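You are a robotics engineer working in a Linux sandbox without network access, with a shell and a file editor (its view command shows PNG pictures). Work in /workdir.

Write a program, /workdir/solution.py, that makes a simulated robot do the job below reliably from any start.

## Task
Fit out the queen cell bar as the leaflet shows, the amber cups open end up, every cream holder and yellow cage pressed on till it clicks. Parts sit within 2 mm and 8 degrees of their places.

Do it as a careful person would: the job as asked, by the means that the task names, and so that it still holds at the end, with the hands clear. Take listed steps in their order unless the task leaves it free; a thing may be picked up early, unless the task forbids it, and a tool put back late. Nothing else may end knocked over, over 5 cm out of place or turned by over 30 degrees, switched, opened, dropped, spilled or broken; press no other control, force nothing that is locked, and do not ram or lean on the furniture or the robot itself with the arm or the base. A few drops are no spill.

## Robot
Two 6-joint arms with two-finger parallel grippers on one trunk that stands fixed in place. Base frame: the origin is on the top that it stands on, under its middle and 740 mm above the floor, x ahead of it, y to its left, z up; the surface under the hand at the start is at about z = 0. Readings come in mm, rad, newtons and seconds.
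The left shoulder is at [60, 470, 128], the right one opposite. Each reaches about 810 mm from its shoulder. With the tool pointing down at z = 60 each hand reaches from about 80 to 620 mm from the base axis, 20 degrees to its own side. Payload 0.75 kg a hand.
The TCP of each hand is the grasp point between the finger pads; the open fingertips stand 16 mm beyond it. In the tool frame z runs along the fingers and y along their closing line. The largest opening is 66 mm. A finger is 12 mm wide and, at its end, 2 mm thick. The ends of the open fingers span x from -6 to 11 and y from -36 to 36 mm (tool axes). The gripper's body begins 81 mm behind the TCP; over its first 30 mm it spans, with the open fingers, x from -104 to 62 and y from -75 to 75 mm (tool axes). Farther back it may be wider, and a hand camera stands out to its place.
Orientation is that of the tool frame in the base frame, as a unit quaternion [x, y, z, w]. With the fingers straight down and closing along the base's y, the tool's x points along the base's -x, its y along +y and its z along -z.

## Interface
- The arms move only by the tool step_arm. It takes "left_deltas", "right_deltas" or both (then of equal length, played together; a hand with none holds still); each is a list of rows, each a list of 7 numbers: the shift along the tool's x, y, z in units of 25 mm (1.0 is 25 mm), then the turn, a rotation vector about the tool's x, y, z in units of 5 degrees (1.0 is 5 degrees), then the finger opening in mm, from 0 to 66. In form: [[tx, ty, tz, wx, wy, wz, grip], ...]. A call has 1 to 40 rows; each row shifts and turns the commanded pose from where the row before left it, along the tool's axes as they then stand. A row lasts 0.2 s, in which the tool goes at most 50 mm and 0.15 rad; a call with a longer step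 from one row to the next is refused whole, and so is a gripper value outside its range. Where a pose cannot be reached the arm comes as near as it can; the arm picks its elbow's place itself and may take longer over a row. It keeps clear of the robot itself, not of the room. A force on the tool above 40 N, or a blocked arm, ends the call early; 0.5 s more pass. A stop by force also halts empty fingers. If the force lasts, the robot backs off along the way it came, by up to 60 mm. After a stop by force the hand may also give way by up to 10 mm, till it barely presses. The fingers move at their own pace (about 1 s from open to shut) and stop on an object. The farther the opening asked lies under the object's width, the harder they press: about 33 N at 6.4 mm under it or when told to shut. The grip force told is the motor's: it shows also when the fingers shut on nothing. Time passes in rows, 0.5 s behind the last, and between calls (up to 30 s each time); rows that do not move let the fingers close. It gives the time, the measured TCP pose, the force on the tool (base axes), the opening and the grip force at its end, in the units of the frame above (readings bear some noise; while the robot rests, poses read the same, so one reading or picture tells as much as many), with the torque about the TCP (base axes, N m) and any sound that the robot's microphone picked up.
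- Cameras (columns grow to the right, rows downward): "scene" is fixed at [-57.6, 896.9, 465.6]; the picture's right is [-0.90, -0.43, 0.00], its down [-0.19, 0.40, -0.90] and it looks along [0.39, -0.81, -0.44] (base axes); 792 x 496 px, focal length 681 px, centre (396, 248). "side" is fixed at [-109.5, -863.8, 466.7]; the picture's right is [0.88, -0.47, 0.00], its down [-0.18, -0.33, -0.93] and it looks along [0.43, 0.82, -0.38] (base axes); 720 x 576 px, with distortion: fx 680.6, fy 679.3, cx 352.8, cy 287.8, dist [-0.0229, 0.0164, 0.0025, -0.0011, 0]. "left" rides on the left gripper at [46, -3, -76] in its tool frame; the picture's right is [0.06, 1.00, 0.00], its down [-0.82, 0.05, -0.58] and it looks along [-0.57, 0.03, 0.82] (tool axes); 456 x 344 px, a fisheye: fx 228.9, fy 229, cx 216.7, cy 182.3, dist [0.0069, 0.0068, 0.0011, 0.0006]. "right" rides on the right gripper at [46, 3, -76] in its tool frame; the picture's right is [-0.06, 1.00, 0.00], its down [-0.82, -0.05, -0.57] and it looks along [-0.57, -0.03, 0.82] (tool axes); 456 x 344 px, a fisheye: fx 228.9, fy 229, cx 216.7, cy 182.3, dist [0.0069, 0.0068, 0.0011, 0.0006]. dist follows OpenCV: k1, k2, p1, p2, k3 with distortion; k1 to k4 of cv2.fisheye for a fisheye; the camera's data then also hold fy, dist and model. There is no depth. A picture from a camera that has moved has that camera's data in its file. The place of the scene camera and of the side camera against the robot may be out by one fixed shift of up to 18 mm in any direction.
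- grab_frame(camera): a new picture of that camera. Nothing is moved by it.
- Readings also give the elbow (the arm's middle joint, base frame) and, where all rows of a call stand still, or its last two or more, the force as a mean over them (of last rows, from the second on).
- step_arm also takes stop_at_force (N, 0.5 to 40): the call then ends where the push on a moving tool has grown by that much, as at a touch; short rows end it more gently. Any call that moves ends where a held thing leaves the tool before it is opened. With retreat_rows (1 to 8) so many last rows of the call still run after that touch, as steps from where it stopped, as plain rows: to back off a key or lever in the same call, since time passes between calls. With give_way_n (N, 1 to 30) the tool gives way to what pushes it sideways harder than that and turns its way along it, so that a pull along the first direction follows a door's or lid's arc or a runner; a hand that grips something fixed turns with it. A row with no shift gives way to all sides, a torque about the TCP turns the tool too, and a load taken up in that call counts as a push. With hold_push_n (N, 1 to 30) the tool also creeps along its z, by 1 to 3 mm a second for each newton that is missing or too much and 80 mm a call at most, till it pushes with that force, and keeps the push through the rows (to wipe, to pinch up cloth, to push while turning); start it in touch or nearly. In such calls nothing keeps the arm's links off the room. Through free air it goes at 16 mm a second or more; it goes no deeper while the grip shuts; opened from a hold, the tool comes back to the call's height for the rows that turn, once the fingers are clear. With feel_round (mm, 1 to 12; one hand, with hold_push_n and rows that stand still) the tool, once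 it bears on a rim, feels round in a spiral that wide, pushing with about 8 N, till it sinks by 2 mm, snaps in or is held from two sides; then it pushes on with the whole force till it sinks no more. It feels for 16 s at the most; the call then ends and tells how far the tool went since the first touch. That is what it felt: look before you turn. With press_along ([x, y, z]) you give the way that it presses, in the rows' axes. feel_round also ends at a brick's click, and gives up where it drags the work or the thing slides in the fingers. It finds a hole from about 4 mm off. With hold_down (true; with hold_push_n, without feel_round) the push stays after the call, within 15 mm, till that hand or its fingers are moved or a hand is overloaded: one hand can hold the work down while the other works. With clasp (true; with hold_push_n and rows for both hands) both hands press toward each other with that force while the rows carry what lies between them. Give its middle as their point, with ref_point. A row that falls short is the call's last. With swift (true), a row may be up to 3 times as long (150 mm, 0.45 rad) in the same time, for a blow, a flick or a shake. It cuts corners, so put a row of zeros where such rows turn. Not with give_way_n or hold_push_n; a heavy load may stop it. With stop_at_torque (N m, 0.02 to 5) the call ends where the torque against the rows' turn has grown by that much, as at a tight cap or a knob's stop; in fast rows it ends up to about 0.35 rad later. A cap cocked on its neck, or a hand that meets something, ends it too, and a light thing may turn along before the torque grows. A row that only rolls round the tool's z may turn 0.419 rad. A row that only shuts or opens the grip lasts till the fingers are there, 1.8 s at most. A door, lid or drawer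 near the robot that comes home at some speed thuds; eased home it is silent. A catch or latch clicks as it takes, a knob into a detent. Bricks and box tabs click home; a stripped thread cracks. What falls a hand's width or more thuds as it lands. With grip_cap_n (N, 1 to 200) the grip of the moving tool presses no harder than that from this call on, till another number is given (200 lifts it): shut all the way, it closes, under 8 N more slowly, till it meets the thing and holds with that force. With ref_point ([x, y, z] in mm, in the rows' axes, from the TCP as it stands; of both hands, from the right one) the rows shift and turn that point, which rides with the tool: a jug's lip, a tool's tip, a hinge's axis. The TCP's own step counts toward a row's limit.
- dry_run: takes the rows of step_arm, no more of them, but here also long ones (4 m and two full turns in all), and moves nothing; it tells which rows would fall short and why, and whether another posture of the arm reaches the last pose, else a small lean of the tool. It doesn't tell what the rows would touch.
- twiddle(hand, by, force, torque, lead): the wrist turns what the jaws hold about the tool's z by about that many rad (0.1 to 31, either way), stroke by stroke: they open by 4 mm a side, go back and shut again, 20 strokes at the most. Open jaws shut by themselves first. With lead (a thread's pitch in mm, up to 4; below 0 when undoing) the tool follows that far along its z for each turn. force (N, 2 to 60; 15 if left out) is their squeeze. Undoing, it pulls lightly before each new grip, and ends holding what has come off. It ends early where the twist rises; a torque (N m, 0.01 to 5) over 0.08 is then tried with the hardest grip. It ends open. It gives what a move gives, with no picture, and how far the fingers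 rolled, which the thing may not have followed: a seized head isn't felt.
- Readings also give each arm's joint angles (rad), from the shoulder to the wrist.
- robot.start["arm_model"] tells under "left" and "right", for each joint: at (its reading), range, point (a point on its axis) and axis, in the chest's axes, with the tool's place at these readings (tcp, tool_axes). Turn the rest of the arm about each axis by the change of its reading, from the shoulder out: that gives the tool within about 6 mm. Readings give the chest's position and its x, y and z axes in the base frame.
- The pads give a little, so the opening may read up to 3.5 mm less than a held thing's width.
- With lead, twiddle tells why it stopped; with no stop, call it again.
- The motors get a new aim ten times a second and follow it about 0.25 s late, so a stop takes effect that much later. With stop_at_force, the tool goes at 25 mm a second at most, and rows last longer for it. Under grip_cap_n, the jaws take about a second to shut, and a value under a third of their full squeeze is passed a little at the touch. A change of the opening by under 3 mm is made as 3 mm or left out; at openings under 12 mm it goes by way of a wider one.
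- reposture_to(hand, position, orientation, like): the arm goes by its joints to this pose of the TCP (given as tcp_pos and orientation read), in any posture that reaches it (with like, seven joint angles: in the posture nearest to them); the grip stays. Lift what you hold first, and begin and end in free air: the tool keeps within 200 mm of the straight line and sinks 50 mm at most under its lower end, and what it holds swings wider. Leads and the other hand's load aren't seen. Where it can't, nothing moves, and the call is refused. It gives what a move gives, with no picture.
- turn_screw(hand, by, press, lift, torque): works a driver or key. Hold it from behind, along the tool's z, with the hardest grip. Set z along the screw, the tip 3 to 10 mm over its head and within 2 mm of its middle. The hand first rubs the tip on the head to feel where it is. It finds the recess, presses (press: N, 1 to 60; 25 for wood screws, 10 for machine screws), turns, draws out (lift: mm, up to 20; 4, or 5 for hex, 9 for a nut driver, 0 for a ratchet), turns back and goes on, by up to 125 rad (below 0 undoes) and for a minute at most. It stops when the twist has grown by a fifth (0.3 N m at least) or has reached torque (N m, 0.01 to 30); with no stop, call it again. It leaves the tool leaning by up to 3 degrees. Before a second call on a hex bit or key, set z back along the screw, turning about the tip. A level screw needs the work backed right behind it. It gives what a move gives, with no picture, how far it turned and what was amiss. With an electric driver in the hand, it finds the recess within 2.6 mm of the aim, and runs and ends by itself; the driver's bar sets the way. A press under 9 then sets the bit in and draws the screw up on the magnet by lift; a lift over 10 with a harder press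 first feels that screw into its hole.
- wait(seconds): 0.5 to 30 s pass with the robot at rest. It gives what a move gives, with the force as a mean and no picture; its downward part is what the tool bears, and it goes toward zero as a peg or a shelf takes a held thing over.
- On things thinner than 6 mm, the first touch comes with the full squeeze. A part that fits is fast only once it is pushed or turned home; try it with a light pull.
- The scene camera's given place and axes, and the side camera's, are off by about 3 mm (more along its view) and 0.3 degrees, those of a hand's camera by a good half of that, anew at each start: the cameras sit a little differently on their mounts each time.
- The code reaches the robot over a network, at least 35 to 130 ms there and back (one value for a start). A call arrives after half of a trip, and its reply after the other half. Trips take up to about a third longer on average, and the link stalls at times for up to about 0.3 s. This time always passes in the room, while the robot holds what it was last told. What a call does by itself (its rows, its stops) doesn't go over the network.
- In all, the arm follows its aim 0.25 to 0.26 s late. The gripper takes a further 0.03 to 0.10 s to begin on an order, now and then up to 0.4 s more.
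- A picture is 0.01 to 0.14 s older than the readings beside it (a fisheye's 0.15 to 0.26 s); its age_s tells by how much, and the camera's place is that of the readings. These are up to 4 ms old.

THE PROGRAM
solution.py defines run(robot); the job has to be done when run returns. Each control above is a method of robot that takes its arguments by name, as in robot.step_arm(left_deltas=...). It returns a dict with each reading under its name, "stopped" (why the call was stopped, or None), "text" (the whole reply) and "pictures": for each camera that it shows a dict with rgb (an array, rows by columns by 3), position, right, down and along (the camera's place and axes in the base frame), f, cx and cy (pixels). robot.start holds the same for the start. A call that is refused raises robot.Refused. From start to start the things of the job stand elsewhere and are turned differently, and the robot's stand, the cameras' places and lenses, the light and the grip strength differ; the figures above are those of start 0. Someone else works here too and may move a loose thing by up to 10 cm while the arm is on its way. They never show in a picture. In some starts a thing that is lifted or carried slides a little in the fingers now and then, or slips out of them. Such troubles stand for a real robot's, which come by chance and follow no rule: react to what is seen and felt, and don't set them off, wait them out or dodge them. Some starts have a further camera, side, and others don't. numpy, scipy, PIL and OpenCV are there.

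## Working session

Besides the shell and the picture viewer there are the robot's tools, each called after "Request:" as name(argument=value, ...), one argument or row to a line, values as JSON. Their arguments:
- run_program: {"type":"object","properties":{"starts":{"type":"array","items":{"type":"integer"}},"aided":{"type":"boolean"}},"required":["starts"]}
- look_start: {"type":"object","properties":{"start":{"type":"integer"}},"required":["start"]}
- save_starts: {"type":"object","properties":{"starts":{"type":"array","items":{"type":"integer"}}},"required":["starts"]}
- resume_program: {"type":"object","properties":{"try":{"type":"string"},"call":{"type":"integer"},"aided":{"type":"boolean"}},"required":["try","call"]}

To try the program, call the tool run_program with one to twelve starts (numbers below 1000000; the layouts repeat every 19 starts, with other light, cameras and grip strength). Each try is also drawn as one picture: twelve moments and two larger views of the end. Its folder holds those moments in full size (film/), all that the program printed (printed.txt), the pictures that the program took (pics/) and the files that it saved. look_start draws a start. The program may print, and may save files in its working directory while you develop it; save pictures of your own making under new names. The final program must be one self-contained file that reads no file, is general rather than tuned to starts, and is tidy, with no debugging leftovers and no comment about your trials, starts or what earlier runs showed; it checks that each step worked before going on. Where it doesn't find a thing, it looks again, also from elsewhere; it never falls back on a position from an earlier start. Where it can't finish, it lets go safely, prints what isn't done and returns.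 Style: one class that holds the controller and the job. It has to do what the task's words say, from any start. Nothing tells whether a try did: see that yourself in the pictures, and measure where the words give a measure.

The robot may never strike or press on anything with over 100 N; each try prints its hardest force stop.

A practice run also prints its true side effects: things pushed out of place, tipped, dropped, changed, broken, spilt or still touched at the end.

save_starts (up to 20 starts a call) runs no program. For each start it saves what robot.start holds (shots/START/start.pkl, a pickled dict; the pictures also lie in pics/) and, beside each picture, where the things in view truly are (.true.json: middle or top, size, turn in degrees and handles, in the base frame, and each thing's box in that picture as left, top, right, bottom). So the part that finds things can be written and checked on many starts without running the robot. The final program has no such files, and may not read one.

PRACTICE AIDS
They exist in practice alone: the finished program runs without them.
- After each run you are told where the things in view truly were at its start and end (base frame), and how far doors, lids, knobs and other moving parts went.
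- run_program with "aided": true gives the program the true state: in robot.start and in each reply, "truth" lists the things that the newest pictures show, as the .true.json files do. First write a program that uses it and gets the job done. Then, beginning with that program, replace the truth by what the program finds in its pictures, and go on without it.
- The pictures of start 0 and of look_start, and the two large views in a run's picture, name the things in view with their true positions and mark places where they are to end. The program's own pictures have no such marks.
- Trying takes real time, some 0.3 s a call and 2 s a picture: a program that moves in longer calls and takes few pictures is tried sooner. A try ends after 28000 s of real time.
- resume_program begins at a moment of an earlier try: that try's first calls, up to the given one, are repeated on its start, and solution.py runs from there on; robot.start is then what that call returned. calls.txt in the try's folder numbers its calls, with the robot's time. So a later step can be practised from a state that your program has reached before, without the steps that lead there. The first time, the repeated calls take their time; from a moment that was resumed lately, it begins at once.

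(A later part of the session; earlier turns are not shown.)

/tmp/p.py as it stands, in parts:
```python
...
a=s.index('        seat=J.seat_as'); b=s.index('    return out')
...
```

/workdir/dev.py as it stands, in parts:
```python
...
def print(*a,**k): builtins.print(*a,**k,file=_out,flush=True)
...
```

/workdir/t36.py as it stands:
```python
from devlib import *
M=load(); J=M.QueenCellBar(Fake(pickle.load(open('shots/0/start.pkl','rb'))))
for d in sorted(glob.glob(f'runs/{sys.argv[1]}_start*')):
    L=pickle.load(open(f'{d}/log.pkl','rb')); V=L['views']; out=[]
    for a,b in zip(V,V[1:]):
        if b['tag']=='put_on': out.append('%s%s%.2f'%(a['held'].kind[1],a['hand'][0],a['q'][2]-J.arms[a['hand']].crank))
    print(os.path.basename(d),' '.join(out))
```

```bash
cd /workdir && cat > t40.py <<'EOF'
import glob,re,sys,numpy as np
# stats of descents
S={}
for f in sorted(sum([glob.glob(f'runs/{r}_start*/out.txt') for r in sys.argv[1:]],[])):
    kind=None
    for l in open(f):
        m=re.match(r'# \[.*\] t=\d+ (\w+)',l)
        if m: kind=m.group(1)
        if l.startswith('   press') and ('99:' in l or '-2:' in l):
            T=[(int(a),float(x),float(y),float(z),float(F),bool(c)) for a,x,y,z,F,c in re.findall(r'(-?\d+):(-?[\d.]+),(-?[\d.]+),(-?[\d.]+)/(-?\d+)(!?)',l)]
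            entry={'holder':8,'cup':5,'cage':13}[kind]
            free=[t for t in T if t[0]<=0]
            exc=max([np.hypot(t[1],t[2]) for t in free if t[3]<entry] or [0])
            retries=sum(1 for a,b in zip(T,T[1:]) if b[0]==-52 and a[0]!=-52)
            click=[t for t in T if t[5]]
            S.setdefault(kind,[]).append((exc,retries,free[-1][3] if free else 0,click[0][0] if click else -9,max(t[4] for t in T),T[-1][3]))
            if retries or exc>2.2 or (kind!='cup' and (not click or click[0][0]>21)): print(f.split('/')[1],kind,l[9:].strip()[:700])
for k,v in S.items(): print(k,len(v),'exc,retries,stall z,click push,maxF,zend\n',np.percentile(v,[0,10,50,90,100],axis=0).round(1))
EOF
python3 t40.py 032
```

```text
032_start39 cup -2:0.4,0.0,4.4/5 -2:0.3,-0.1,3.2/9 -2:0.2,-0.0,3.1/8 -2:0.2,-0.0,2.9/11 -52:0.1,0.3,3.1/-2 -52:-0.3,1.0,3.4/-4 -52:-0.5,0.3,4.6/-4 0:-0.5,0.3,5.1/-4 0:0.9,-1.5,6.5/-2 0:1.0,-1.4,6.8/-3 0:0.7,0.5,6.9/-3 0:0.7,0.4,7.2/-2 0:-1.1,0.4,6.8/-4 0:-1.1,0.3,7.0/-3 0:0.4,0.4,7.8/-3 -2:1.2,-2.5,6.8/1 0:0.1,1.0,6.4/1 0:-0.1,1.6,6.4/-0 0:-0.3,-1.1,6.2/0 -2:-0.2,-0.8,6.2/1 -2:0.4,-2.1,6.1/2 0:0.8,-1.7,5.2/1 0:0.3,-0.1,4.4/2 -2:-0.2,0.3,3.4/2 -2:-0.1,-0.1,2.9/6 -2:-0.3,-0.3,2.9/7 -2:-0.2,-0.2,2.7/9 -52:-1.1,0.6,2.9/-2 -52:0.8,-1.4,6.6/-2 0:0.3,-0.1,6.7/-1 -2:-0.5,0.3,5.1/0 -2:-0.3,-0.3,3.6/2 -2:-0.3,-0.4,3.5/7 -2:-0.2,-0.8,3.4/8 -2:0.3,-1.1,2.7/12 -52:2.2,-0.1,3.1/-2 -52:0.1,0.9,2.9/-4 -52:-0.0,-0.1,5.2/-3 
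032_start39 cup -2:0.7,-0.7,7.4/2 -2:-0.2,0.1,6.1/1 -2:-0.0,-0.1,5.1/3 -2:0.1,-0.2,4.8/6 -2:0.1,-0.3,4.6/8 -52:0.2,-0.5,5.7/-1 -52:0.1,0.7,6.3/-3 0:0.1,0.7,6.5/-1 0:0.1,0.7,6.8/-2 0:0.6,-1.4,8.9/0 0:0.3,-0.5,9.0/-1 0:-1.2,1.4,8.8/-3 0:-1.2,1.4,9.1/-3 0:-1.2,1.3,10.0/-3 0:0.7,-1.5,10.8/-1 0:0.7,-1.1,10.9/-2 0:0.7,-1.0,11.0/-0 0:0.3,0.2,9.2/-2 -2:-0.8,1.5,9.0/-0 0:-0.7,1.3,9.0/-1 0:0.4,-1.4,9.4/1 0:0.3,-0.6,9.1/0 -2:0.5,-1.1,9.1/1 0:0.7,-1.2,9.0/3 0:-0.5,1.6,7.6/-1 0:-0.1,0.8,7.8/2 -2:0.3,-0.1,7.4/2 -2:0.7,-0.9,6.8/2 0:0.7,-0.9,6.6/3 0:0.6,-0.8,6.4/3 0:0.1,-0.4,5.1/2 -2:-0.0,-0.2,4.6/6 -2:-0.5,0.1,4.5/2 -2:-0.4,0.4,1.2/5 -2:-0.3,0.2,1.0/10 -2:-0.3,0.2,1.0/11 -2:-0.2,0.1,0.9/12 99:-1.0,1.3,1.8/-3
032_start39 cup -2:0.7,-0.2,6.2/2 -2:0.5,-0.6,5.6/3 -2:0.6,-0.8,5.6/5 -52:-0.3,1.8,5.2/-2 -52:-0.0,1.8,6.1/-2 -52:-0.1,0.9,8.4/-4 0:1.0,-2.0,12.1/0 0:0.9,-2.0,12.2/-0 0:0.3,-0.1,11.7/-1 -2:-0.4,0.2,11.7/1 -2:-0.4,0.1,10.6/1 -2:-0.4,-0.4,9.2/3 -2:0.3,0.1,5.2/2 -2:0.4,0.1,4.9/6 -2:0.5,-0.1,4.7/10 -2:0.1,-0.1,4.2/10 -52:-1.0,3.2,5.3/-3 -52:-0.9,1.1,6.7/-2 0:1.1,-1.6,10.6/-0 0:0.9,-1.3,10.4/0 0:-1.0,0.3,9.5/-2 0:-1.0,0.3,9.7/-3 0:0.6,0.4,10.1/-0 0:0.7,0.4,10.2/-0 0:-0.8,0.1,10.3/-2 0:-0.6,-0.2,10.6/-0 -2:0.2,-1.6,10.8/2 0:0.6,-0.9,9.4/2 0:0.1,-0.2,8.5/2 -2:0.2,-0.4,8.1/2 -2:0.0,0.5,4.9/5 -2:0.0,0.6,4.9/5 -2:0.1,0.4,4.8/6 -2:0.2,0.1,4.7/8 -52:0.9,1.2,6.5/-2 0:-0.1,-0.5,6.9/-0 0:-0.2,-0.5,7.1/-1 0:-0.5,-0.2,7.6/-
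032_start39 cage -2:0.9,-2.1,15.4/2 0:-0.5,0.9,13.0/0 0:-0.4,0.9,12.9/1 0:-0.4,1.0,12.8/0 -2:0.7,-1.5,10.8/2 0:0.7,-1.6,10.3/2 0:0.8,-1.6,10.1/3 0:-1.5,2.3,8.4/-1 -2:-0.8,1.2,4.9/0 -2:-0.4,0.1,3.9/6 -2:-0.5,0.2,1.8/6 6:-0.4,0.3,1.7/6 9:-0.4,0.1,1.6/10 12:-0.4,0.2,1.4/13 15:-0.6,0.2,0.4/18! 18:-0.6,0.1,0.3/22 99:-0.5,0.3,0.6/2
032_start40 cup 0:0.7,0.7,16.3/-3 0:0.8,0.7,16.6/-4 0:0.7,0.8,16.9/-3 0:0.4,0.3,17.2/-2 -2:-0.8,-2.9,16.6/2 0:-0.1,0.1,13.2/-0 -2:-0.3,1.5,5.2/3 -2:-0.3,1.4,5.2/2 -2:-0.2,1.1,4.9/0 -2:0.1,0.1,3.6/1 -2:0.4,-1.5,3.1/6 -2:0.3,-1.9,0.4/4 -2:0.4,-2.2,0.1/7 -2:0.5,-2.1,-1.0/4 99:0.5,-2.4,-0.9/-1
032_start41 cup -2:0.2,-1.0,9.6/2 -2:-0.4,-1.0,8.6/3 0:-0.9,0.1,6.9/2 -2:-0.8,0.1,4.6/2 -2:-0.8,0.1,4.0/3 -2:0.0,0.2,3.3/5 -2:0.4,-0.0,3.2/9 -52:-0.2,0.3,4.0/-2 -52:-0.3,0.2,5.4/-4 -2:0.3,-2.6,5.6/2 0:0.0,-2.2,4.6/2 0:-0.1,1.8,4.4/-0 0:0.0,0.8,4.7/1 -2:0.3,-0.7,4.3/2 -2:0.3,-1.2,4.2/5 -52:-0.2,0.2,5.9/-3 -2:-0.5,-2.4,5.4/3 -2:-0.2,-2.4,4.9/7 -2:-0.0,-1.9,4.8/4 -52:1.0,-0.3,7.0/-3 0:0.4,-2.6,10.0/-0 0:0.5,0.8,10.6/-2 0:0.2,0.7,10.8/-2 0:0.2,0.4,11.1/-1 -2:0.1,-3.5,12.0/3 0:-0.4,-3.5,11.5/2 0:-0.7,1.3,8.5/0 0:-0.6,0.7,8.4/-1 -2:-0.6,-0.8,7.0/2 -2:0.8,-0.9,4.0/2 -2:1.1,-0.9,3.5/5 -2:1.3,0.4,-0.2/3 99:0.5,0.9,0.3/-2
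032_start41 cage -2:-0.1,1.1,17.3/1 0:-0.0,1.2,17.2/1 0:-0.2,1.0,16.3/2 0:-0.1,-1.5,16.4/-0 -2:0.4,-0.3,15.9/2 -2:0.8,0.7,15.9/2 0:0.5,1.1,14.9/4 0:0.4,1.0,14.7/2 0:0.4,0.6,13.8/3 -2:0.2,0.5,12.2/3 -2:-0.8,-2.8,8.8/-0 0:-0.6,0.4,8.4/2 -2:-0.5,-0.9,4.9/1 -2:-0.0,0.6,3.6/6 -2:0.2,1.0,3.3/8 -2:0.4,1.9,3.0/12 -2:0.1,0.5,0.6/10 6:0.2,0.6,0.7/4 9:0.1,0.3,0.5/8 12:0.2,0.6,0.4/11 15:0.2,0.7,0.2/15 18:-0.1,-0.1,-0.5/17! 21:0.2,0.4,-2.3/21 99:0.3,0.3,-2.3/0
032_start42 cage 0:-1.9,-0.1,14.4/1 0:-0.1,-0.8,14.4/-1 0:-0.1,-0.8,14.4/-1 0:-0.2,-1.0,14.4/-1 0:0.3,-0.2,16.4/-2 -2:0.4,2.9,15.1/2 0:0.1,0.1,14.2/0 -2:0.2,0.8,12.7/2 -2:0.1,0.3,10.4/2 -2:0.3,0.8,10.1/2 -2:0.0,0.0,6.4/3 -2:-0.0,0.1,5.5/2 -2:-0.1,0.2,4.8/7 -2:-0.2,0.2,4.8/8 -2:-0.0,0.8,4.4/4 -52:0.3,0.7,5.3/-2 -52:0.5,1.5,9.2/-1 0:-0.2,1.1,10.1/-1 0:-0.2,1.1,10.2/-2 0:-0.2,1.1,11.0/1 0:0.4,0.7,10.9/0 0:0.3,0.5,10.7/1 0:-1.0,-1.5,10.8/-2 0:-1.0,-1.6,11.0/-2 0:0.4,-1.3,11.0/-2 0:0.9,0.7,11.3/-1 0:0.8,0.8,11.4/-1 0:-0.7,-0.8,11.5/-2 -2:-0.3,1.4,11.4/1 0:-0.3,1.4,10.9/2 0:-0.5,1.2,10.8/1 0:0.3,-0.1,9.5/2 -2:0.4,-0.2,9.3/1 -2:0.2,0.2,9.0/2 -2:0.2,0.6,8.0/2 -2:0.1,0.6,6.2/2 -2:-0.0,0.5,3.9/3 -2:-0.3,0.5,3.2/7 -2:-
032_start43 holder -2:0.2,0.8,10.6/3 -2:-0.3,-0.3,8.4/3 -2:0.1,0.0,6.4/2 -2:0.2,0.2,4.3/6 -2:0.2,0.2,4.2/10 -2:0.4,0.4,3.3/12 -2:0.3,-0.3,1.4/11 6:0.2,-0.3,1.0/10 9:-0.0,-0.2,0.6/14 12:-0.1,-0.2,0.3/15 15:-0.2,-0.2,0.3/20 18:-0.2,-0.2,0.2/22 21:-0.2,-0.3,0.2/24 24:-0.1,-0.4,-0.0/23 27:-1.6,-0.4,-3.5/22! 99:-1.6,-0.5,-3.3/-1
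032_start43 cup -2:-0.4,0.2,5.9/2 -2:-0.1,-0.0,4.8/5 -2:0.3,-0.4,4.4/8 -2:0.5,-0.2,3.9/11 -2:0.6,-0.2,3.8/11 -52:0.3,1.0,4.0/-0 -52:0.2,0.7,4.2/-2 -52:-0.6,-0.0,7.7/-1 0:-0.7,-0.0,7.9/-1 0:0.1,-0.9,8.4/-0 0:0.2,0.5,8.3/-2 -2:0.6,-0.3,8.4/2 -2:0.6,-0.5,6.9/2 -2:0.9,-1.3,5.5/4 -2:-0.1,1.3,0.9/1 -2:0.1,0.9,0.8/7 -2:0.3,0.4,0.9/8 -2:0.6,0.1,0.6/13 99:0.6,0.3,0.7/1
032_start43 cup -2:0.4,-0.3,4.7/1 -2:-0.3,1.5,4.2/0 -2:0.1,-1.1,4.2/4 -2:0.3,-2.4,4.1/6 -52:0.4,-2.0,8.6/-0 0:0.4,-2.2,9.2/-1 0:-0.1,-0.6,8.3/1 0:-0.0,0.3,8.8/0 -2:-0.2,0.2,9.0/2 -2:-0.2,-0.2,9.0/2 -2:-0.6,0.3,4.0/2 -2:-0.6,0.2,3.9/1 -2:-0.3,-1.0,4.2/2 -2:0.7,-0.5,3.0/4 -52:0.1,2.1,3.4/-4 -52:0.1,0.5,6.3/-4 0:0.2,0.5,6.7/-3 0:0.2,0.3,7.1/-3 -2:0.7,-2.3,6.5/2 0:0.2,-1.0,4.1/2 -2:0.2,-1.1,4.1/4 -2:0.3,-1.7,3.9/7 -2:0.4,-1.7,3.8/7 -2:0.4,-1.6,3.8/5 -52:0.3,-1.5,8.2/0 0:0.2,-1.0,8.3/-1 0:0.2,-1.0,8.4/-0 0:0.1,-0.8,8.9/-2 0:0.0,-0.3,8.6/0 -2:0.1,0.9,10.2/-1 -2:0.1,1.0,9.0/-0 0:0.1,1.0,8.7/-1 0:0.1,0.9,8.7/-1 -2:-0.2,-1.6,5.8/2 0:-0.7,-2.3,3.8/4 0:-0.3,-1.7,3.9/3 0:-0.4,-1.8,3.9/4 -2:0.9,1.2,2.2/-1 -2:0.6,1.1,2.0
032_start45 holder -2:1.1,1.3,13.7/1 0:0.5,0.9,13.6/1 0:0.4,0.8,13.7/1 -2:-0.5,-0.6,13.4/2 -2:-0.2,-0.2,11.0/1 -2:0.9,1.6,9.3/3 0:0.8,1.5,9.1/2 0:-0.8,-1.2,7.3/1 0:-0.8,-1.3,7.1/2 -2:-0.7,-1.2,4.1/3 -2:0.3,0.6,4.0/6 -2:1.0,0.7,3.2/7 -2:1.7,0.4,2.0/7 6:1.1,0.5,1.0/2 9:1.1,0.5,1.0/3 12:1.2,0.5,0.8/14 15:1.2,0.5,0.8/13 18:1.2,0.5,0.7/16 21:-0.2,0.6,-0.9/18 24:-2.3,0.9,-4.6/22! 99:-2.4,0.9,-4.5/-2
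032_start45 cup -2:0.1,-0.1,9.6/2 -2:-0.2,0.3,7.5/0 -2:-0.1,0.8,6.3/1 -2:-0.1,-0.4,4.4/3 -2:0.0,-0.7,4.1/4 -2:1.0,-2.5,3.9/7 -2:1.1,-2.8,3.7/8 -52:0.9,-2.2,4.6/-2 -52:1.0,-2.0,7.5/-2 0:-0.5,-1.0,7.2/-2 0:0.1,0.4,8.2/-4 -2:-0.0,-0.2,7.3/2 -2:0.6,-0.9,6.6/1 0:0.8,-1.5,6.0/3 0:-0.0,0.6,4.4/1 -2:0.1,-0.3,4.5/3 -2:0.1,-0.5,4.1/3 -2:0.5,-1.4,3.6/8 -2:0.6,-1.5,3.5/8 -52:0.1,-1.3,5.5/-2 0:0.1,-1.1,5.7/-3 0:-0.4,0.5,7.7/-3 0:-0.4,0.4,8.2/-3 0:-0.4,-0.0,8.5/-3 -2:0.4,-1.8,6.0/2 0:0.6,-0.8,3.8/3 0:0.4,0.5,3.7/-0 -2:0.5,-0.4,3.9/4 -2:0.6,-0.9,3.9/7 -2:1.4,-1.2,3.5/9 -2:1.6,-1.8,3.5/7 -52:2.0,-3.1,5.3/-1 0:1.2,-1.1,5.7/-2 0:0.2,-0.6,5.3/-2 0:0.1,-0.8,6.7/-0 0:-0.7,1.9,6.0/-3 0:-0.6,1.8,6.3/-3 0:0.7,-1.8,7.6/0 0:-0.0,0.0
032_start45 cup -2:0.2,-0.3,12.5/0 -2:0.1,0.3,12.3/0 -2:0.4,-0.6,12.5/1 -52:-0.1,0.7,14.5/-4 0:1.0,-1.0,18.6/1 0:0.6,0.4,18.2/-2 0:0.6,0.7,18.3/-2 0:-0.3,0.6,18.4/-3 0:-1.4,0.3,18.5/-3 0:-0.3,-1.8,18.7/-1 0:0.8,0.2,18.8/-3 0:0.9,0.2,19.1/-2 -2:0.6,-1.0,21.3/1 0:0.8,-1.6,21.4/0 0:-0.4,0.3,20.4/-1 -2:-0.2,-0.4,20.6/2 -2:-0.2,-1.1,18.9/1 -52:-0.5,1.1,19.6/-4 -52:0.2,-2.0,27.7/-0 0:-0.2,0.6,26.8/-3 0:-0.3,0.4,28.9/-3 0:-0.2,0.3,29.2/-3 -2:0.5,-1.9,27.3/2 0:0.3,-0.1,24.5/-0 -2:0.5,-0.4,24.7/1 -2:0.3,-0.4,22.7/1 -2:0.6,-0.3,21.0/2 -2:-0.8,0.6,18.8/-1 0:-0.7,0.6,18.6/-0 -2:-0.6,0.1,18.8/2 -2:0.5,-0.1,14.2/2 -2:0.9,-0.6,14.0/3 0:1.1,-0.4,13.7/3 0:-0.0,1.8,11.8/-1 0:-0.6,1.2,11.8/1 -2:-0.6,1.2,10.9/-0 0:0.2,-1.4,12.
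032_start46 cage -2:0.9,1.6,19.1/3 0:0.8,1.3,18.2/3 0:1.3,-0.5,18.0/1 0:1.3,-0.7,17.8/2 -2:-0.7,0.9,16.7/3 0:0.3,-0.2,16.1/1 -2:0.7,0.6,14.4/3 -2:-0.5,0.3,11.8/3 -2:-0.8,0.0,9.0/4 -2:0.0,-0.9,6.0/2 -2:0.6,-0.5,5.3/7 -2:1.8,0.0,4.8/10 -2:2.8,0.3,4.3/12 -2:3.8,0.3,3.9/14
032_start47 cup -2:0.9,-2.9,10.5/2 0:0.3,-0.8,10.8/1 -2:0.2,-1.1,10.3/1 0:-0.4,0.2,9.6/1 -2:0.1,-0.1,9.1/2 -2:-0.0,-0.1,6.3/1 -2:-0.0,-0.3,5.9/4 -2:0.2,0.1,3.8/6 -2:0.1,0.1,3.7/7 -2:0.0,0.0,3.4/8 -2:-0.1,0.1,2.8/10 -52:-0.1,0.4,5.2/-2 -2:-0.0,-0.2,5.2/5 -2:-0.0,-0.2,5.1/6 -2:0.1,-0.3,4.9/8 -52:1.1,-0.6,7.4/-3 0:0.9,-0.3,7.7/-3 0:0.7,-0.6,8.6/-1 0:0.2,-0.8,8.9/-1 0:0.1,-0.7,9.0/-1 0:-0.2,-0.1,8.9/-1 -2:-0.5,0.6,7.2/2 -2:-0.0,0.2,6.4/1 -2:0.2,-0.4,6.0/1 -2:0.1,-0.7,5.7/5 -2:0.7,-0.1,3.4/3 -2:0.4,0.1,2.1/4 -2:0.4,-0.0,2.0/8 -2:0.4,-0.1,1.9/7 99:-0.4,-0.1,1.8/-1
032_start47 cup -2:0.4,-1.3,4.4/5 -2:0.3,-0.8,4.2/3 -2:0.4,-0.7,4.1/3 -2:0.5,-0.8,3.9/7 -52:0.6,-1.0,5.8/-1 0:0.6,-1.0,6.0/-1 0:-0.4,0.9,7.2/-2 0:-0.5,1.0,7.5/-3 0:0.1,-1.7,7.6/-1 0:0.2,-0.8,7.6/-1 0:0.2,-0.7,8.0/-1 0:-0.5,0.9,8.5/-4 0:-0.5,0.8,8.9/-3 -2:0.3,-2.2,8.1/2 0:-0.2,-0.9,7.0/2 -2:0.7,0.0,5.4/2 -2:1.0,-0.3,4.5/2 -2:0.4,0.1,1.3/2 -2:0.3,-0.2,0.9/8 -2:-0.2,-0.3,-1.5/8 99:0.0,-0.3,0.7/-2
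032_start47 cup -2:-1.1,0.5,8.4/2 0:-0.7,0.4,8.0/0 -2:-0.3,-0.0,7.8/2 -2:-0.0,-2.2,7.7/7 -52:0.2,-0.5,9.6/-0 0:0.0,-0.6,10.5/-2 0:0.0,-0.7,10.6/-0 0:-0.1,0.7,12.5/-2 0:0.1,1.0,13.8/-2 0:0.1,1.0,14.0/-2 0:-0.4,-2.3,14.9/0 0:-0.4,-1.8,14.2/-0 0:-0.7,1.5,13.5/-2 0:0.3,0.8,14.1/-2 -2:1.0,-1.1,13.3/2 0:0.8,-1.1,13.0/2 0:0.5,1.9,9.5/-0 0:-0.6,-0.6,9.5/2 -2:-0.4,0.2,7.9/2 -2:-0.9,-0.7,7.7/5 0:-0.8,-0.8,7.7/5 0:-0.7,-0.9,7.7/5 0:-0.7,-1.0,7.6/5 -2:0.0,-0.8,6.7/2 -2:0.0,-0.5,6.7/7 -52:-0.5,1.3,9.6/-2 0:0.1,-0.2,10.4/-1 -2:0.4,-1.0,8.7/3 0:0.5,-0.1,7.0/4 -2:0.4,-0.1,7.0/5 -2:0.3,-1.0,6.9/7 0:0.7,-1.4,6.4/8 0:1.2,-1.0,6.0/5 0:1.5,-0.0,4.9/5 -2:1.7,0.4,4.6/2 -2:1.7,0.4,4.5/5 -2:1.8,0.4,4.5/5 -2:1.8,0.2,2.6/7 -2:1.7,-0.
032_start48 cup -2:-0.9,1.1,6.4/2 0:-0.4,0.6,6.3/3 -2:0.3,0.4,6.2/6 -2:1.0,-0.2,5.5/6 -52:0.3,1.5,6.8/-3 -52:-0.2,1.5,8.4/-2 0:-0.3,0.5,8.6/-2 0:-0.8,-0.4,8.7/-2 0:-0.8,-0.5,8.8/-3 0:-0.9,-0.5,9.0/-2 0:0.6,-0.6,9.8/-1 0:0.5,-0.6,9.9/-2 0:0.5,-0.6,10.1/-1 0:0.2,-0.6,10.3/-1 -2:-0.1,0.2,9.9/2 -2:0.2,-0.1,7.6/2 -2:0.6,-0.5,5.9/5 -2:0.6,-0.3,5.9/5 -2:0.6,-0.3,5.8/8 -2:0.8,-0.7,5.2/9 -52:-0.7,1.3,6.0/-1 -52:-1.1,1.0,6.4/-3 -52:-0.4,0.0,9.8/-2 -2:-0.3,-1.1,9.0/0 0:-0.4,-1.0,8.9/1 0:-0.8,0.5,8.5/1 -2:-0.7,0.0,8.3/2 -2:-0.6,-0.5,6.2/2 -2:0.9,-1.0,5.8/6 0:1.2,-1.1,5.7/7 0:1.2,-1.0,5.7/5 0:0.1,0.5,4.5/2 -2:0.1,0.5,4.3/7 -2:0.3,0.6,4.2/8 -2:0.5,0.5,3.9/9 -2:1.0,0.9,0.1/11 -2:0.9,0.8,-0.4/12 99:1.7,1.8,-0.5/-1
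032_start48 cup -2:-0.3,-0.6,9.4/6 -2:0.7,-0.8,8.9/9 0:0.9,-0.7,8.5/10 0:1.4,-0.6,8.3/6 0:1.1,-0.2,8.2/4 -2:1.0,-0.2,8.2/6 -52:0.4,-1.1,9.3/-2 -52:0.1,-1.2,10.9/-2 0:0.1,-1.0,13.7/1 0:0.2,0.2,13.5/-2 -2:-0.2,0.6,12.8/0 -2:-0.3,0.6,10.2/-0 -2:-0.1,-1.6,8.3/4 0:0.1,-1.7,8.2/8 0:0.0,-1.7,8.1/8 0:0.0,0.9,8.3/1 -2:2.1,0.4,6.7/7 0:2.6,0.3,6.3/5 0:2.7,0.6,6.1/5 0:2.7,1.4,5.9/3 -2:4.1,1.2,3.5/7
032_start48 cage -2:-0.2,2.6,12.5/3 0:-1.0,-0.5,9.0/-1 0:-1.0,-0.6,9.0/-1 0:1.1,0.6,8.7/2 -2:0.8,1.0,5.9/2 0:0.8,0.8,5.6/3 0:0.6,0.3,4.9/3 -2:0.3,-1.0,0.9/2 6:0.8,0.7,0.5/8 9:0.8,0.7,0.5/10 12:0.8,0.8,0.5/9 15:0.9,0.3,-0.8/17! 18:0.9,0.3,-0.8/17 99:1.0,0.3,-0.6/-0
032_start49 cup -2:-0.2,0.6,6.5/1 -2:0.1,-0.7,6.3/5 -2:0.9,-0.2,3.5/4 -2:0.9,-0.7,2.5/8 -2:0.9,-0.7,2.5/6 -2:0.9,-0.7,2.5/8 -52:0.7,0.2,3.7/-2 -52:0.6,0.4,4.1/-4 0:0.3,0.5,5.9/-4 0:-0.1,0.5,6.1/-3 -2:0.1,-0.8,6.3/4 -2:0.7,-1.0,5.7/7 0:0.5,0.2,4.5/0 -2:0.8,-0.3,3.4/5 -2:0.7,-0.4,2.6/5 -2:1.1,-0.5,1.5/10 -2:1.2,-0.5,1.5/11 -2:1.3,-0.6,1.1/11 99:1.2,-0.4,1.1/4
032_start50 cup -2:0.4,-0.8,9.9/-0 -2:1.0,-2.9,9.9/2 0:0.6,-1.6,8.1/2 0:0.2,0.0,5.7/2 -2:0.3,1.1,4.3/0 -2:0.3,0.6,3.8/3 -2:0.5,0.5,3.6/6 -2:0.7,0.2,3.5/6 -52:0.9,0.4,3.7/-3 -52:0.9,0.7,4.2/-3 -52:0.1,0.2,7.6/-2 -2:0.4,-1.7,8.1/1 0:0.5,-2.2,8.0/1 0:-0.2,-0.2,7.5/2 -2:-0.2,-0.3,7.4/2 -2:0.4,-0.6,6.1/3 -2:1.2,-0.5,5.3/9 -2:1.3,-0.4,5.0/10 -2:1.1,0.3,3.1/4 -2:1.1,0.2,2.6/10 -2:1.1,0.1,2.3/10 -2:1.1,0.0,2.1/9 99:1.4,0.1,2.3/0
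holder 48 exc,retries,stall z,click push,maxF,zend
 [[ 0.4  0.   0.  -2.  14.  -4.5]
 [ 0.6  0.   1.3 12.  15.  -3.3]
 [ 1.2  0.   2.2 15.  19.  -1.9]
 [ 1.8  0.   4.  18.  21.3 -0.3]
 [ 2.   0.   5.3 27.  24.   0.7]]
cup 51 exc,retries,stall z,click push,maxF,zend
 [[ 0.3  0.  -2.6 -9.   3.  -2.6]
 [ 0.6  0.  -1.  -9.   8.  -0.9]
 [ 1.1  0.  -0.2 -9.  10.  -0.1]
 [ 2.2  2.   1.9 -9.  15.   2. ]
 [ 4.3  5.   3.5 -9.  24.   3.5]]
cage 49 exc,retries,stall z,click push,maxF,zend
 [[ 0.5  0.  -0.1 -9.  14.  -5. ]
 [ 0.7  0.   0.6 12.  17.  -1.7]
 [ 1.4  0.   1.7 15.  20.  -0.3]
 [ 2.1  0.   2.4 18.  23.   0.6]
 [ 3.8  1.   3.9 21.  25.   3.9]]
```

```bash
cd /workdir && cat > t41.py <<'EOF'
import glob,re,sys,numpy as np
np.set_printoptions(precision=1,suppress=True)
from scipy.spatial.transform import Rotation as Ro
want=sys.argv[1]; A=[]
for f in sorted(sum([glob.glob(f'runs/{r}_start*/out.txt') for r in sys.argv[2:]],[])):
    kind=None; L=open(f).read().split('\n')
    for i,l in enumerate(L):
        m=re.match(r'# \[.*\] t=\d+ (\w+)',l)
        if m: kind=m.group(1)
        m=re.search(r'move (\w+) .* -> S(-?\d+) h(-?\d+)',l)
        if m: hand,h=m.group(1),float(m.group(3))
        m=re.search(r'held \[(.*?)\] d.* lean (-?[\d.]+)/.* op ([\d.]+) sc (-?\d+) sw(\d+)',l)
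        if m: c=np.array(m.group(1).split(),float); lean=float(m.group(2)); sw=m.group(5)
        if kind==want and l.startswith('   press') and '99:' in l:
            T=np.array([(int(a),float(x),float(y),float(z),float(F)) for a,x,y,z,F in re.findall(r'(-?\d+):(-?[\d.]+),(-?[\d.]+),(-?[\d.]+)/(-?\d+)',l)])
            R=Ro.from_euler('z',-h,degrees=True).as_matrix()[:2,:2]
            s,co=np.sin(np.radians(lean)),np.cos(np.radians(lean)); up=np.array([s,0,-co])
            half={'cup':6.5,'holder':8,'cage':34}[want]
            tip=min((np.array([x,0,17.])-c)@up for x in (-5,11))+half
            first=T[np.argmax(T[:,4]>=6)]; last=T[T[:,0]!=99][-1]
            retries=sum(1 for a,b in zip(T,T[1:]) if b[0]==-52 and a[0]!=-52)
            sits=[x.split('sits')[1].split(' T[')[0] for x in L[i:i+3] if 'sits' in x]
            print(f.split('start')[1][:2],hand[0],'h%4d'%h,'lean %2.0f sw%2s'%(lean,sw),'c',c,'tip %.1f'%tip,'first',R@first[1:3],first[3],'last',R@last[1:3],last[3],'F%d'%last[4],'R%d'%retries,sits[:1])
            A.append([*(R@last[1:3]),last[3]])
print(np.mean(A,0),np.std(A,0))
EOF
python3 t41.py cup 032; python3 t41.py cage 032 | tail -1;  python3 t41.py holder 032 | tail -1
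```

```text
39 l h   0 lean 16 sw 4 c [-0.7 -0.1 16.5] tip 4.8 first [-0.2 -0.1] 2.3 last [ 0.5 -0.2] -0.9 F10 R0 [' True [-0.6 -0.1  1.5] t2 sc 401']
39 l h-180 lean 15 sw 5 c [-1.8 -0.  18.2] tip 6.8 first [-0.3  0.1] 3.2 last [-1.1 -0.6] -1.7 F8 R3 [' True [-0.5 -0.2  0.9] t12 sc 476']
39 l h-180 lean 15 sw 5 c [-0.7 -0.2 14.9] tip 3.4 first [-0.1  0.2] 4.8 last [ 0.2 -0.1] 0.9 F12 R1 [' True [-0.8  0.2 -1. ] t6 sc 409']
39 l h 140 lean 15 sw 7 c [-2.1 -0.4 15.2] tip 4.0 first [-0.2 -0.3] 4.9 last [-0.7  0.5] 0.5 F10 R5 [' True [ 0.6 -0.5  1.6] t4 sc 339']
40 r h   0 lean 14 sw 2 c [ 3.7 -0.4 13.1] tip 0.6 first [0.3 0.1] 2.6 last [0.3 0.2] 2.1 F15 R0 [' True [ 0.6  0.1 -0.3] t6 sc 386']
40 l h 120 lean 15 sw 3 c [-2.6  0.  14.9] tip 3.9 first [-1.5  0.4] 3.1 last [-2.1  0.6] -1.0 F4 R0 [' True [ 0.  -0.2  0.3] t10 sc 304']
40 r h-180 lean 14 sw 4 c [-0.9 -0.2 18.7] tip 7.1 first [-0.1 -1. ] 2.1 last [-0.9 -1.1] -0.6 F11 R0 [' True [ 0.  -0.1  0.9] t2 sc 411']
40 r h   0 lean 15 sw 3 c [ 1.3 -0.2 15. ] tip 3.0 first [-0.3 -0.1] 4.7 last [0.5 0.3] -0.0 F23 R0 [' True [0.4 0.2 1. ] t4 sc 361']
41 r h   0 lean 15 sw 3 c [-0.5 -0.1 16.9] tip 5.2 first [0.  0.3] 4.6 last [0.3 0.1] -2.6 F9 R0 [' True [-0.1  0.2  1.8] t2 sc 322']
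41 l h   0 lean 15 sw 5 c [-0.6 -0.  16.5] tip 4.8 first [ 0.1 -0.1] 2.9 last [0.2 0.4] -0.5 F6 R0 [' True [-0.   0.1  1. ] t3 sc 325']
41 l h-180 lean 15 sw 3 c [-0.1 -0.3 15.1] tip 3.4 first [-0.3  0.2] 5.2 last [-0.7 -0.1] -0.1 F10 R0 [' True [ 0.3  0.2 -0.7] t9 sc 423']
41 l h 160 lean 15 sw 4 c [ 2.1 -0.2 15.6] tip 3.4 first [-0.4 -0.1] 3.2 last [-1.1 -0.8] -0.2 F3 R3 [' True [0.2 0.1 1.1] t2 sc 333']
42 r h   0 lean 15 sw 4 c [ 1.4  0.1 16.7] tip 4.6 first [ 0.3 -0.2] 0.9 last [0.2 0.1] -0.2 F9 R0 [' True [-0.1  0.4  1.5] t1 sc 350']
42 l h   0 lean 15 sw 4 c [ 2.5 -0.2 15.1] tip 2.7 first [-0.1 -0.1] 2.8 last [-0.3 -0.3] 1.9 F11 R0 [' True [-0.   0.1  0.5] t1 sc 398']
42 l h   0 lean 15 sw 6 c [ 0.2 -0.2 15.6] tip 3.8 first [0. 0.] 2.7 last [0.5 0. ] -0.6 F9 R0 [' True [-0.6 -0.1  1.2] t1 sc 363']
42 l h  80 lean 15 sw 3 c [ 1.7 -0.2 14.9] tip 2.7 first [-0.7 -0.7] 2.3 last [-0.6 -0.4] 1.4 F8 R0 [' True [-0.4 -0.5  1.4] t3 sc 337']
43 r h-180 lean 15 sw 4 c [ 0.4 -0.1 15.7] tip 3.8 first [ 0.5 -0. ] 2.2 last [-0.4 -0.4] 1.1 F14 R0 [' True [-0.2  0.3  1.4] t5 sc 408']
43 l h 160 lean 15 sw 3 c [ 1.   0.1 16.6] tip 4.6 first [-0.4  0.3] 4.4 last [-0.5 -0.3] 0.6 F13 R1 [' True [-0.2 -0.3  0.4] t1 sc 393']
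43 l h 140 lean 25 sw 0 c [-3.  -0.3 17. ] tip 5.7 first [-0.2 -0.1] 1.8 last [-0.6 -0.1] 1.8 F8 R0 [' True [-0.4 -0.1  1.3] t7 sc 377']
43 l h 120 lean 25 sw 2 c [-1.4 -0.3 17.3] tip 5.2 first [-2.2  0.9] 4.1 last [-0. -1.] -0.4 F6 R3 [' True [-0.5 -0.2  0.7] t2 sc 345']
44 l h 160 lean 15 sw 4 c [ 1.1  0.1 16.3] tip 4.2 first [-0.6  1. ] -0.6 last [-0.6  1. ] -0.6 F7 R0 [' True [-0.4  0.   1.2] t8 sc 386']
44 r h   0 lean 15 sw 7 c [-0.1 -0.1 17.3] tip 5.5 first [0.2 0.5] 3.5 last [0.7 0.3] -0.6 F12 R0 [' True [ 0.2  0.3 -0.6] t2 sc 425']
44 r h   0 lean 15 sw 3 c [ 2.7 -0.4 18.1] tip 5.6 first [1.5 1.6] 1.4 last [0.2 1.1] 0.3 F9 R0 [' True [0.1 0.1 0.8] t3 sc 466']
44 r h   0 lean 15 sw 5 c [ 0.8 -0.2 15.7] tip 3.7 first [-0.3 -0.5] 3.4 last [0.2 0.1] -0.5 F12 R0 [' True [ 0.5  0.3 -0.2] t1 sc 436']
45 r h   0 lean 16 sw 3 c [ 1.8 -0.5 12.6] tip 0.4 first [0.1 0.4] 2.9 last [0.5 0.3] 2.4 F15 R0 [' True [ 0.3  0.2 -0.6] t2 sc 367']
45 l h 140 lean 15 sw 2 c [ 2.1  0.2 17.4] tip 5.0 first [-2.4  1.3] 3.9 last [-1.   1.9] 1.5 F10 R3 [' True [-0.3 -0.1  1.8] t12 sc 327']
45 l h 140 lean 25 sw 1 c [-3.2  0.3 16.8] tip 5.6 first [-1.6  0.8] 1.5 last [-1.6  0.4] 1.2 F10 R2 [' False [-0.  -0.3  2.2] t36 sc 394']
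45 r h   0 lean 15 sw 5 c [ 0.4 -0.2 17.8] tip 5.9 first [1.2 0.1] 0.3 last [0.8 0.6] -0.4 F9 R0 [' True [0.5 0.5 0.4] t2 sc 412']
45 r h-180 lean 15 sw 5 c [ 0.6 -0.2 14.4] tip 2.5 first [-0.2 -0.5] 1.6 last [-0.5 -0.5] 0.8 F12 R0 [' True [-0.1  0.1 -0.8] t4 sc 409']
46 l h 160 lean 15 sw 4 c [ 0.3  0.1 16.2] tip 4.4 first [0.9 0. ] 3.6 last [0.1 0.7] 2.1 F3 R0 [' True [0.1 0.3 0.3] t2 sc 324']
46 r h   0 lean 15 sw 4 c [ 0.3 -0.3 16.1] tip 4.3 first [0.  0.5] 3.4 last [0.3 0.4] -0.1 F9 R0 [' True [0.  0.4 0.2] t0 sc 424']
46 r h   0 lean 14 sw 4 c [ 1.9 -0.2 14.3] tip 2.2 first [-0.3  0.2] 6.5 last [0.  0.5] 1.3 F23 R0 [' True [ 0.   0.2 -0.3] t1 sc 429']
46 r h   0 lean 15 sw 4 c [ 0.5 -0.3 13.7] tip 1.9 first [-0.1  0.3] 2.8 last [0.4 0.2] 1.0 F24 R0 [' True [-0.1  0.2  0.3] t2 sc 381']
47 l h   0 lean 15 sw 2 c [ 1.6 -0.1 16.1] tip 3.9 first [0.2 0.1] 3.8 last [ 0.4 -0.1] 1.9 F7 R2 [' True [-0.  -0.2  1.8] t1 sc 329']
47 l h   0 lean 15 sw 4 c [ 0.3 -0.1 18.6] tip 6.7 first [ 0.8 -0.8] 3.1 last [0.6 0. ] -0.9 F5 R0 [' True [ 0.4  0.4 -0.9] t3 sc 347']
47 l h  20 lean 15 sw 3 c [ 0.8 -0.1 17.4] tip 5.4 first [ 0.2 -0.9] 3.9 last [-0.3 -0.2] -1.5 F8 R1 [' True [ 0.  -0.3  1.7] t1 sc 327']
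47 l h 120 lean 15 sw 2 c [ 1.1 -0.2 17. ] tip 4.9 first [-1.9  1.1] 7.7 last [-0.8 -1.5] -0.2 F10 R2 [' True [-0.7 -0.2  1.4] t10 sc 273']
48 l h-180 lean 15 sw 3 c [ 2.4 -0.2 18.2] tip 5.7 first [-0.7  0.4] 3.6 last [-0.6  1.2] -1.0 F13 R0 [' False [-0.3  0.5  0.5] t27 sc 356']
48 l h   0 lean 15 sw 4 c [ 1.1 -0.3 16.6] tip 4.5 first [0.5 0. ] 1.6 last [ 0.7 -0.1] -0.4 F11 R0 [' True [ 0.1 -0.3  0.5] t3 sc 364']
48 l h-180 lean 15 sw 3 c [ 0.2 -0.3 15.5] tip 3.7 first [-0.9  0.9] 7.4 last [-0.8 -0.8] -0.3 F15 R0 [' True [-0.5  0.   0.8] t9 sc 418']
48 l h-180 lean 15 sw 4 c [ 1.9 -0.2 16.3] tip 4.0 first [-0.3 -0.4] 6.2 last [-0.9 -0.8] -0.4 F12 R2 [' True [-0.2  0.   1.4] t2 sc 397']
48 r h   0 lean 15 sw 7 c [-3.4 -0.2 16.6] tip 5.7 first [0.5 0.4] 0.1 last [0.9 0.4] -0.4 F8 R0 [' True [0.  0.3 0.5] t3 sc 348']
49 l h   0 lean 15 sw 3 c [ 0.7  0.1 17.4] tip 5.4 first [ 0.8 -0.3] 3.5 last [ 0.3 -0.4] -0.2 F8 R0 [' True [0.5 0.1 0.5] t1 sc 385']
49 l h-180 lean 15 sw 3 c [-1.7  0.2 16.6] tip 5.2 first [-0.3  0.2] 0.2 last [-0.7  0.4] -1.6 F9 R0 [' True [-0.6  0.4  0.4] t3 sc 428']
49 l h 160 lean 15 sw 4 c [-0.6  0.2 15.4] tip 3.8 first [-1.1  0.3] 2.5 last [-1.4  0.1] 1.1 F11 R1 [' True [-0.2 -0.1  1.4] t4 sc 392']
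49 l h 120 lean 15 sw 3 c [ 1.6  0.2 18.3] tip 6.0 first [-1.3 -0.4] 1.7 last [-0.4 -0.7] -0.9 F4 R0 [' True [-0.1 -0.1  1.3] t3 sc 314']
50 l h-180 lean 15 sw 3 c [ 1.5  0.1 14.9] tip 2.8 first [-0.4 -0.9] 5.2 last [-1.2 -0.3] -0.1 F18 R0 [' True [-0.1 -0.1  1. ] t2 sc 452']
50 l h-180 lean 15 sw 3 c [ 1.   0.1 18.4] tip 6.3 first [-0.9  0.1] 3.8 last [-1.1 -0.6] -2.2 F11 R0 [' True [-0.5  0.2 -0.8] t2 sc 412']
50 l h 160 lean 15 sw 5 c [ 2.  -0.1 14.2] tip 2.0 first [-0.3 -0.6] 3.6 last [-1.  -0.4] 2.1 F9 R1 [' True [-0.1 -0.3  1.9] t6 sc 423']
50 l h 140 lean 25 sw 1 c [-2.3 -0.  18.2] tip 6.4 first [-0.7  0.5] 0.8 last [-0.5 -0.5] -0.2 F6 R0 [' True [ 0.3 -0.1  1.5] t8 sc 390']
[-0.3 -0.   0.1] [0.7 0.6 1.2]
[ 0.2 -0.1 -0.6] [0.4 0.3 1.1]
[ 0.8 -0.4 -1.9] [0.7 0.7 1.1]
```

```bash
cd /workdir && python3 t36.py 032; grep -n -B8 -A3 "missed op" runs/032_start40/out.txt | cut -c1-200; grep -B6 "no longer" runs/032_start{39,44}/out.txt | cut -c1-200; grep -h "BIAS" runs/032_start50/out.txt | head
```

```text
032_start39 ol1.30 ol1.04 ol0.73 or1.32 ul1.12 ul1.18 ul0.89 ul0.74 ar0.92 ar1.19 ar0.52 al1.19
032_start40 ol0.56 or1.74 or1.89 or2.06 ur1.41 ul0.56 ur1.98 ur1.93 ar1.94 ar1.77 ar1.59 ar1.39
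032_start41 ol1.27 ol0.98 ol0.56 or1.71 ur1.61 ul1.15 ul1.04 ul0.83 ar1.61 ar1.41 ar1.17 ar0.87
032_start42 ol1.33 ol1.05 ol0.65 or1.78 ur1.50 ul1.25 ul0.97 ul0.74 ar1.23 ar1.68 ar1.47 ar0.95
032_start43 ol0.89 ol0.40 or1.61 or1.80 ur1.28 ul0.77 ul0.70 ul0.32 ar1.68 ar1.50 ar1.30 ar1.06
032_start44 ol0.45 or1.80 or1.62 or1.95 ul0.79 ur1.47 ur1.64 ur1.79 ar1.52 ar1.83 ar1.68 ar1.29
032_start45 ol0.68 or1.30 or1.50 or1.69 ur0.82 ul0.78 ul0.59 ur1.49 ur1.64 ar1.56 ar1.38 ar1.19 ar0.92
032_start46 ol0.40 or1.65 or1.82 or1.98 ul0.77 ur1.52 ur1.69 ur1.84 ar1.35 ar1.71 ar1.54 ar1.87
032_start47 ol1.34 ol1.07 ol0.69 or1.75 ul1.26 ul0.98 ul0.77 ul0.75 ar0.91 ar1.45 ar1.64 ar1.19
032_start48 ol1.51 ol1.27 ol0.99 ol0.57 ul1.57 ul1.40 ul1.34 ul1.07 ur1.40 ar1.39 ar1.15 ar0.85 ar0.38
032_start49 ol1.17 ol0.88 ol0.40 or1.60 ul1.01 ul0.99 ul0.77 ul0.52 ar1.30 ar1.50 ar1.05 ar0.71
032_start50 ol1.18 ol0.88 ol0.39 or1.63 ul1.28 ul0.99 ul0.77 ul0.71 ar1.50 ar1.31 ar1.06 ar0.74
127-[656 v125] sits True [ 0.  -0.2  0.3] t10 sc 304 T[ 200 -126   52] t2 d[ 9.2  0.8 -0.4]
128-[656 v125] SEATED cup 25.0 T[ 200 -126   52] t2 d[ 9.1 -0.2 -0.5]
129-
130-# [656 v125] t=1120 cup [228. 174.  10.] 0.36
131-[662 v127] ident left [227.8 173.9   9.6] tilt 0 az 47 sc 771 lead 366 T[220 175  12] t0 d[ 7.8 -1.1 -2.4]
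132-[669 v129] ident right [227.3 172.1  14.1] tilt 6 az 156 sc 629 lead 177 T[220 175  12] t0 d[ 7.3 -2.9  2.1]
133-[669 v129] move right lift 2.6 h-120 p-25 op27 c1.7 lean 25 -> S-25 h-180 tilt 0 c0.9
134-[672 v130] pregrasp shift [0.2 0.4 0. ] sc 416 T[220 175  12] t0 d[ 7.5 -2.5  2.1]
135:[681 v130] missed op 0.0 lw[-0.6  0.8 -0.3]
136-Looking again: the fingers did not get the cup.
137-[689 v131] sits True [ 0.2 -0.3 -0.9] t6 sc 323 T[ 200 -126   52] t2 d[ 8.2 -0.9 -0.5]
138-[692 v132] sits True [-0.   0.7  1. ] t3 sc 356 T[200 -75  51] t0 d[ 8.1 -2.   0.6]
runs/032_start39/out.txt-[595 v108] SEATED cup -25.0 T[300 -25  52] t0 d[-4.  -0.  -0.5]
runs/032_start39/out.txt-
runs/032_start39/out.txt-# [595 v108] t=950 cup [276. 399.  10.] 0.36
runs/032_start39/out.txt-[601 v110] ident left [275.2 398.4  11.9] tilt 2 az -102 sc 685 lead 328 T[279 399  12] t0 d[-3.8 -0.6 -0.1]
runs/032_start39/out.txt-[601 v110] move left lift 0.4 h-20 p-15 op27 c1.1 lean 15 -> S-75 h140 tilt 0 c2.2
runs/032_start39/out.txt-[604 v111] pregrasp shift [-0.  0.  0.] sc -182 T[296 333  12] t0 d[-20.9  65.4  -0.1]
runs/032_start39/out.txt:Looking again: the cup is no longer there.
--
runs/032_start44/out.txt-[798 v163] SEATED cage 25.0 T[ 250 -125   79] t1 d[1.5 0.4 0. ]
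runs/032_start44/out.txt-
runs/032_start44/out.txt-# [798 v163] t=1374 cage [ 384. -321.   10.] 0.51
runs/032_start44/out.txt-[804 v165] ident right [ 382.5 -322.4   11.9] tilt 91 az 80 sc 3355 lead 822 T[ 382 -322   12] t90 d[ 0.5 -0.4 -0.1]
runs/032_start44/out.txt-[804 v165] move right lift -0.2 h80 p-25 op37 c2.0 lean -66 -> [ 372. -237.] h80 tilt 0 c4.3
runs/032_start44/out.txt-[807 v166] pregrasp shift [-2.3  2.3  0. ] sc -310 T[ 400 -411   12] t90 d[-19.7  90.9  -0.1]
runs/032_start44/out.txt:Looking again: the cage is no longer there.
[682 v132] BIAS [-30.  30. -30.  30.  30. -30.] off 23
```

```bash
cd /workdir && grep -B5 -A4 "BIAS" runs/032_start50/out.txt | cut -c1-220; grep -c BIAS runs/032_start*/out.txt; grep -h BIAS runs/032_start{40,43,45,47,48,49}/out.txt | head -30; sed -n 678,686p runs/032_start50/calls.txt | cut -c1-300
```

```text
[674 v130] survey ['white', 'green', 'brown'] ca213,-372(0.55) ca204,-315(0.53) ca414,-237(0.49) ca402,-300(0.45)

# [674 v130] t=1052 cage [ 213. -372.   10.] 0.55
[681 v132] ident right [ 213.6 -372.4   10.1] tilt 91 az -16 sc 3295 lead 482 T[ 211 -370   12] t90 d[ 2.6 -2.4 -1.9]
[681 v132] move right lift -1.7 h-16 p-25 op37 c3.6 lean -66 -> [ 102. -210.] h-20 tilt 0 c3.7
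[682 v132] BIAS [-30.  30. -30.  30.  30. -30.] off 23
[686 v133] pregrasp shift [-0.8  0.4  0. ] sc 2046 T[ 211 -370   12] t90 d[ 1.8 -2.  -1.9]
[696 v134] held [20.9 -0.1 19.3] d [ 0.  -0.1  0.6] lean -65.6/-65.6 op 21.8 sc 1704 sw0/1698 T[ 210 -371   50] t90 d[ 2.3 -2.  -2.3] lw[ 0.5 -0.6  0.4]
[700 v135] held [21.2 -0.4 17.9] d [ 0.3 -0.3 -1.4] lean -65.6/-65.6 op 21.8 sc 1486 sw0/1494 T[  99 -207   84] t1 d[ 0.8 -3.   0.7] 
[703 v135] down [ 102.1 -210.4   34. ] [-0.  0.  1.] lw[ 0.   0.3 -0.1]
runs/032_start39/out.txt:1
runs/032_start40/out.txt:5
runs/032_start41/out.txt:1
runs/032_start42/out.txt:0
runs/032_start43/out.txt:4
runs/032_start44/out.txt:0
runs/032_start45/out.txt:9
runs/032_start46/out.txt:0
runs/032_start47/out.txt:5
runs/032_start48/out.txt:2
runs/032_start49/out.txt:2
runs/032_start50/out.txt:1
[450 v92] BIAS [ -6.  -4.  30.  -0. -24.   4.] off 6
[518 v104] BIAS [ -3. -14.  27.   2. -14.   1.] off 3
[860 v165] BIAS [ -1.  18. -23.  -1.   6.   4.] off 5
[1274 v234] BIAS [ -7.  11. -22.  -3.  14.  -7.] off 5
[1348 v245] BIAS [-18.   2.  -7.  -2.  10. -24.] off 6
[412 v84] BIAS [ -1.  14. -24.  -2.  11.  -0.] off 1
[415 v85] BIAS [  0.  14. -24.   2.  11.   6.] off 2
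[583 v115] BIAS [  1.  14. -25.   4.  11.  -7.] off 3
[624 v122] BIAS [  4.  30. -30.   2.  24. -10.] off 7
[255 v58] BIAS [ -2.  15. -30.   2.  18.  -5.] off 2
[363 v72] BIAS [-23. -10.  11.   2.   2. -15.] off 6
[471 v87] BIAS [-23.   1.  -8.   4.   4. -16.] off 3
[487 v92] BIAS [-22.  -9.   6.  -1.   1. -25.] off 5
[725 v122] BIAS [  5. -20.  26.  -2. -16.   3.] off 7
[854 v144] BIAS [  2.   7. -23.   4.  17.   7.] off 1
[857 v145] BIAS [  2.   8. -23.   4.  15.   7.] off 2
[878 v151] BIAS [-22. -11.   9.  -2.  -2. -23.] off 5
[1329 v218] BIAS [-25.  -7.  -1.   7.  -2. -24.] off 2
[699 v126] BIAS [  5.  -2.  22.  -1. -21.  -3.] off 4
[756 v129] BIAS [  1. -10.  28.  -1. -20.   2.] off 3
[759 v130] BIAS [  1. -10.  28.  -1.  -9.   1.] off 1
[872 v155] BIAS [ -2.  -4.  30.   3. -22.  -3.] off 6
[1209 v207] BIAS [  1.   7.   3.  30. -12. -27.] off 5
[122 v35] BIAS [-10.   8.  -1.  15.   6. -23.] off 2
[549 v112] BIAS [ -3.  30. -30.  -6.  16. -13.] off 3
[612 v120] BIAS [  2. -14.  30.  -2.  -6.  -0.] off 3
[967 v184] BIAS [14. -2.  2. -7. -1. 24.] off 1
678 1073.8 s step_arm
679 1075.8 s step_arm
680 1076.6 s step_arm
681 1076.7 s grab_frame
682 1090.6 s step_arm
683 1091.4 s reposture_to
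684 1093.2 s step_arm
685 1093.9 s step_arm
686 1094.0 s grab_frame
```

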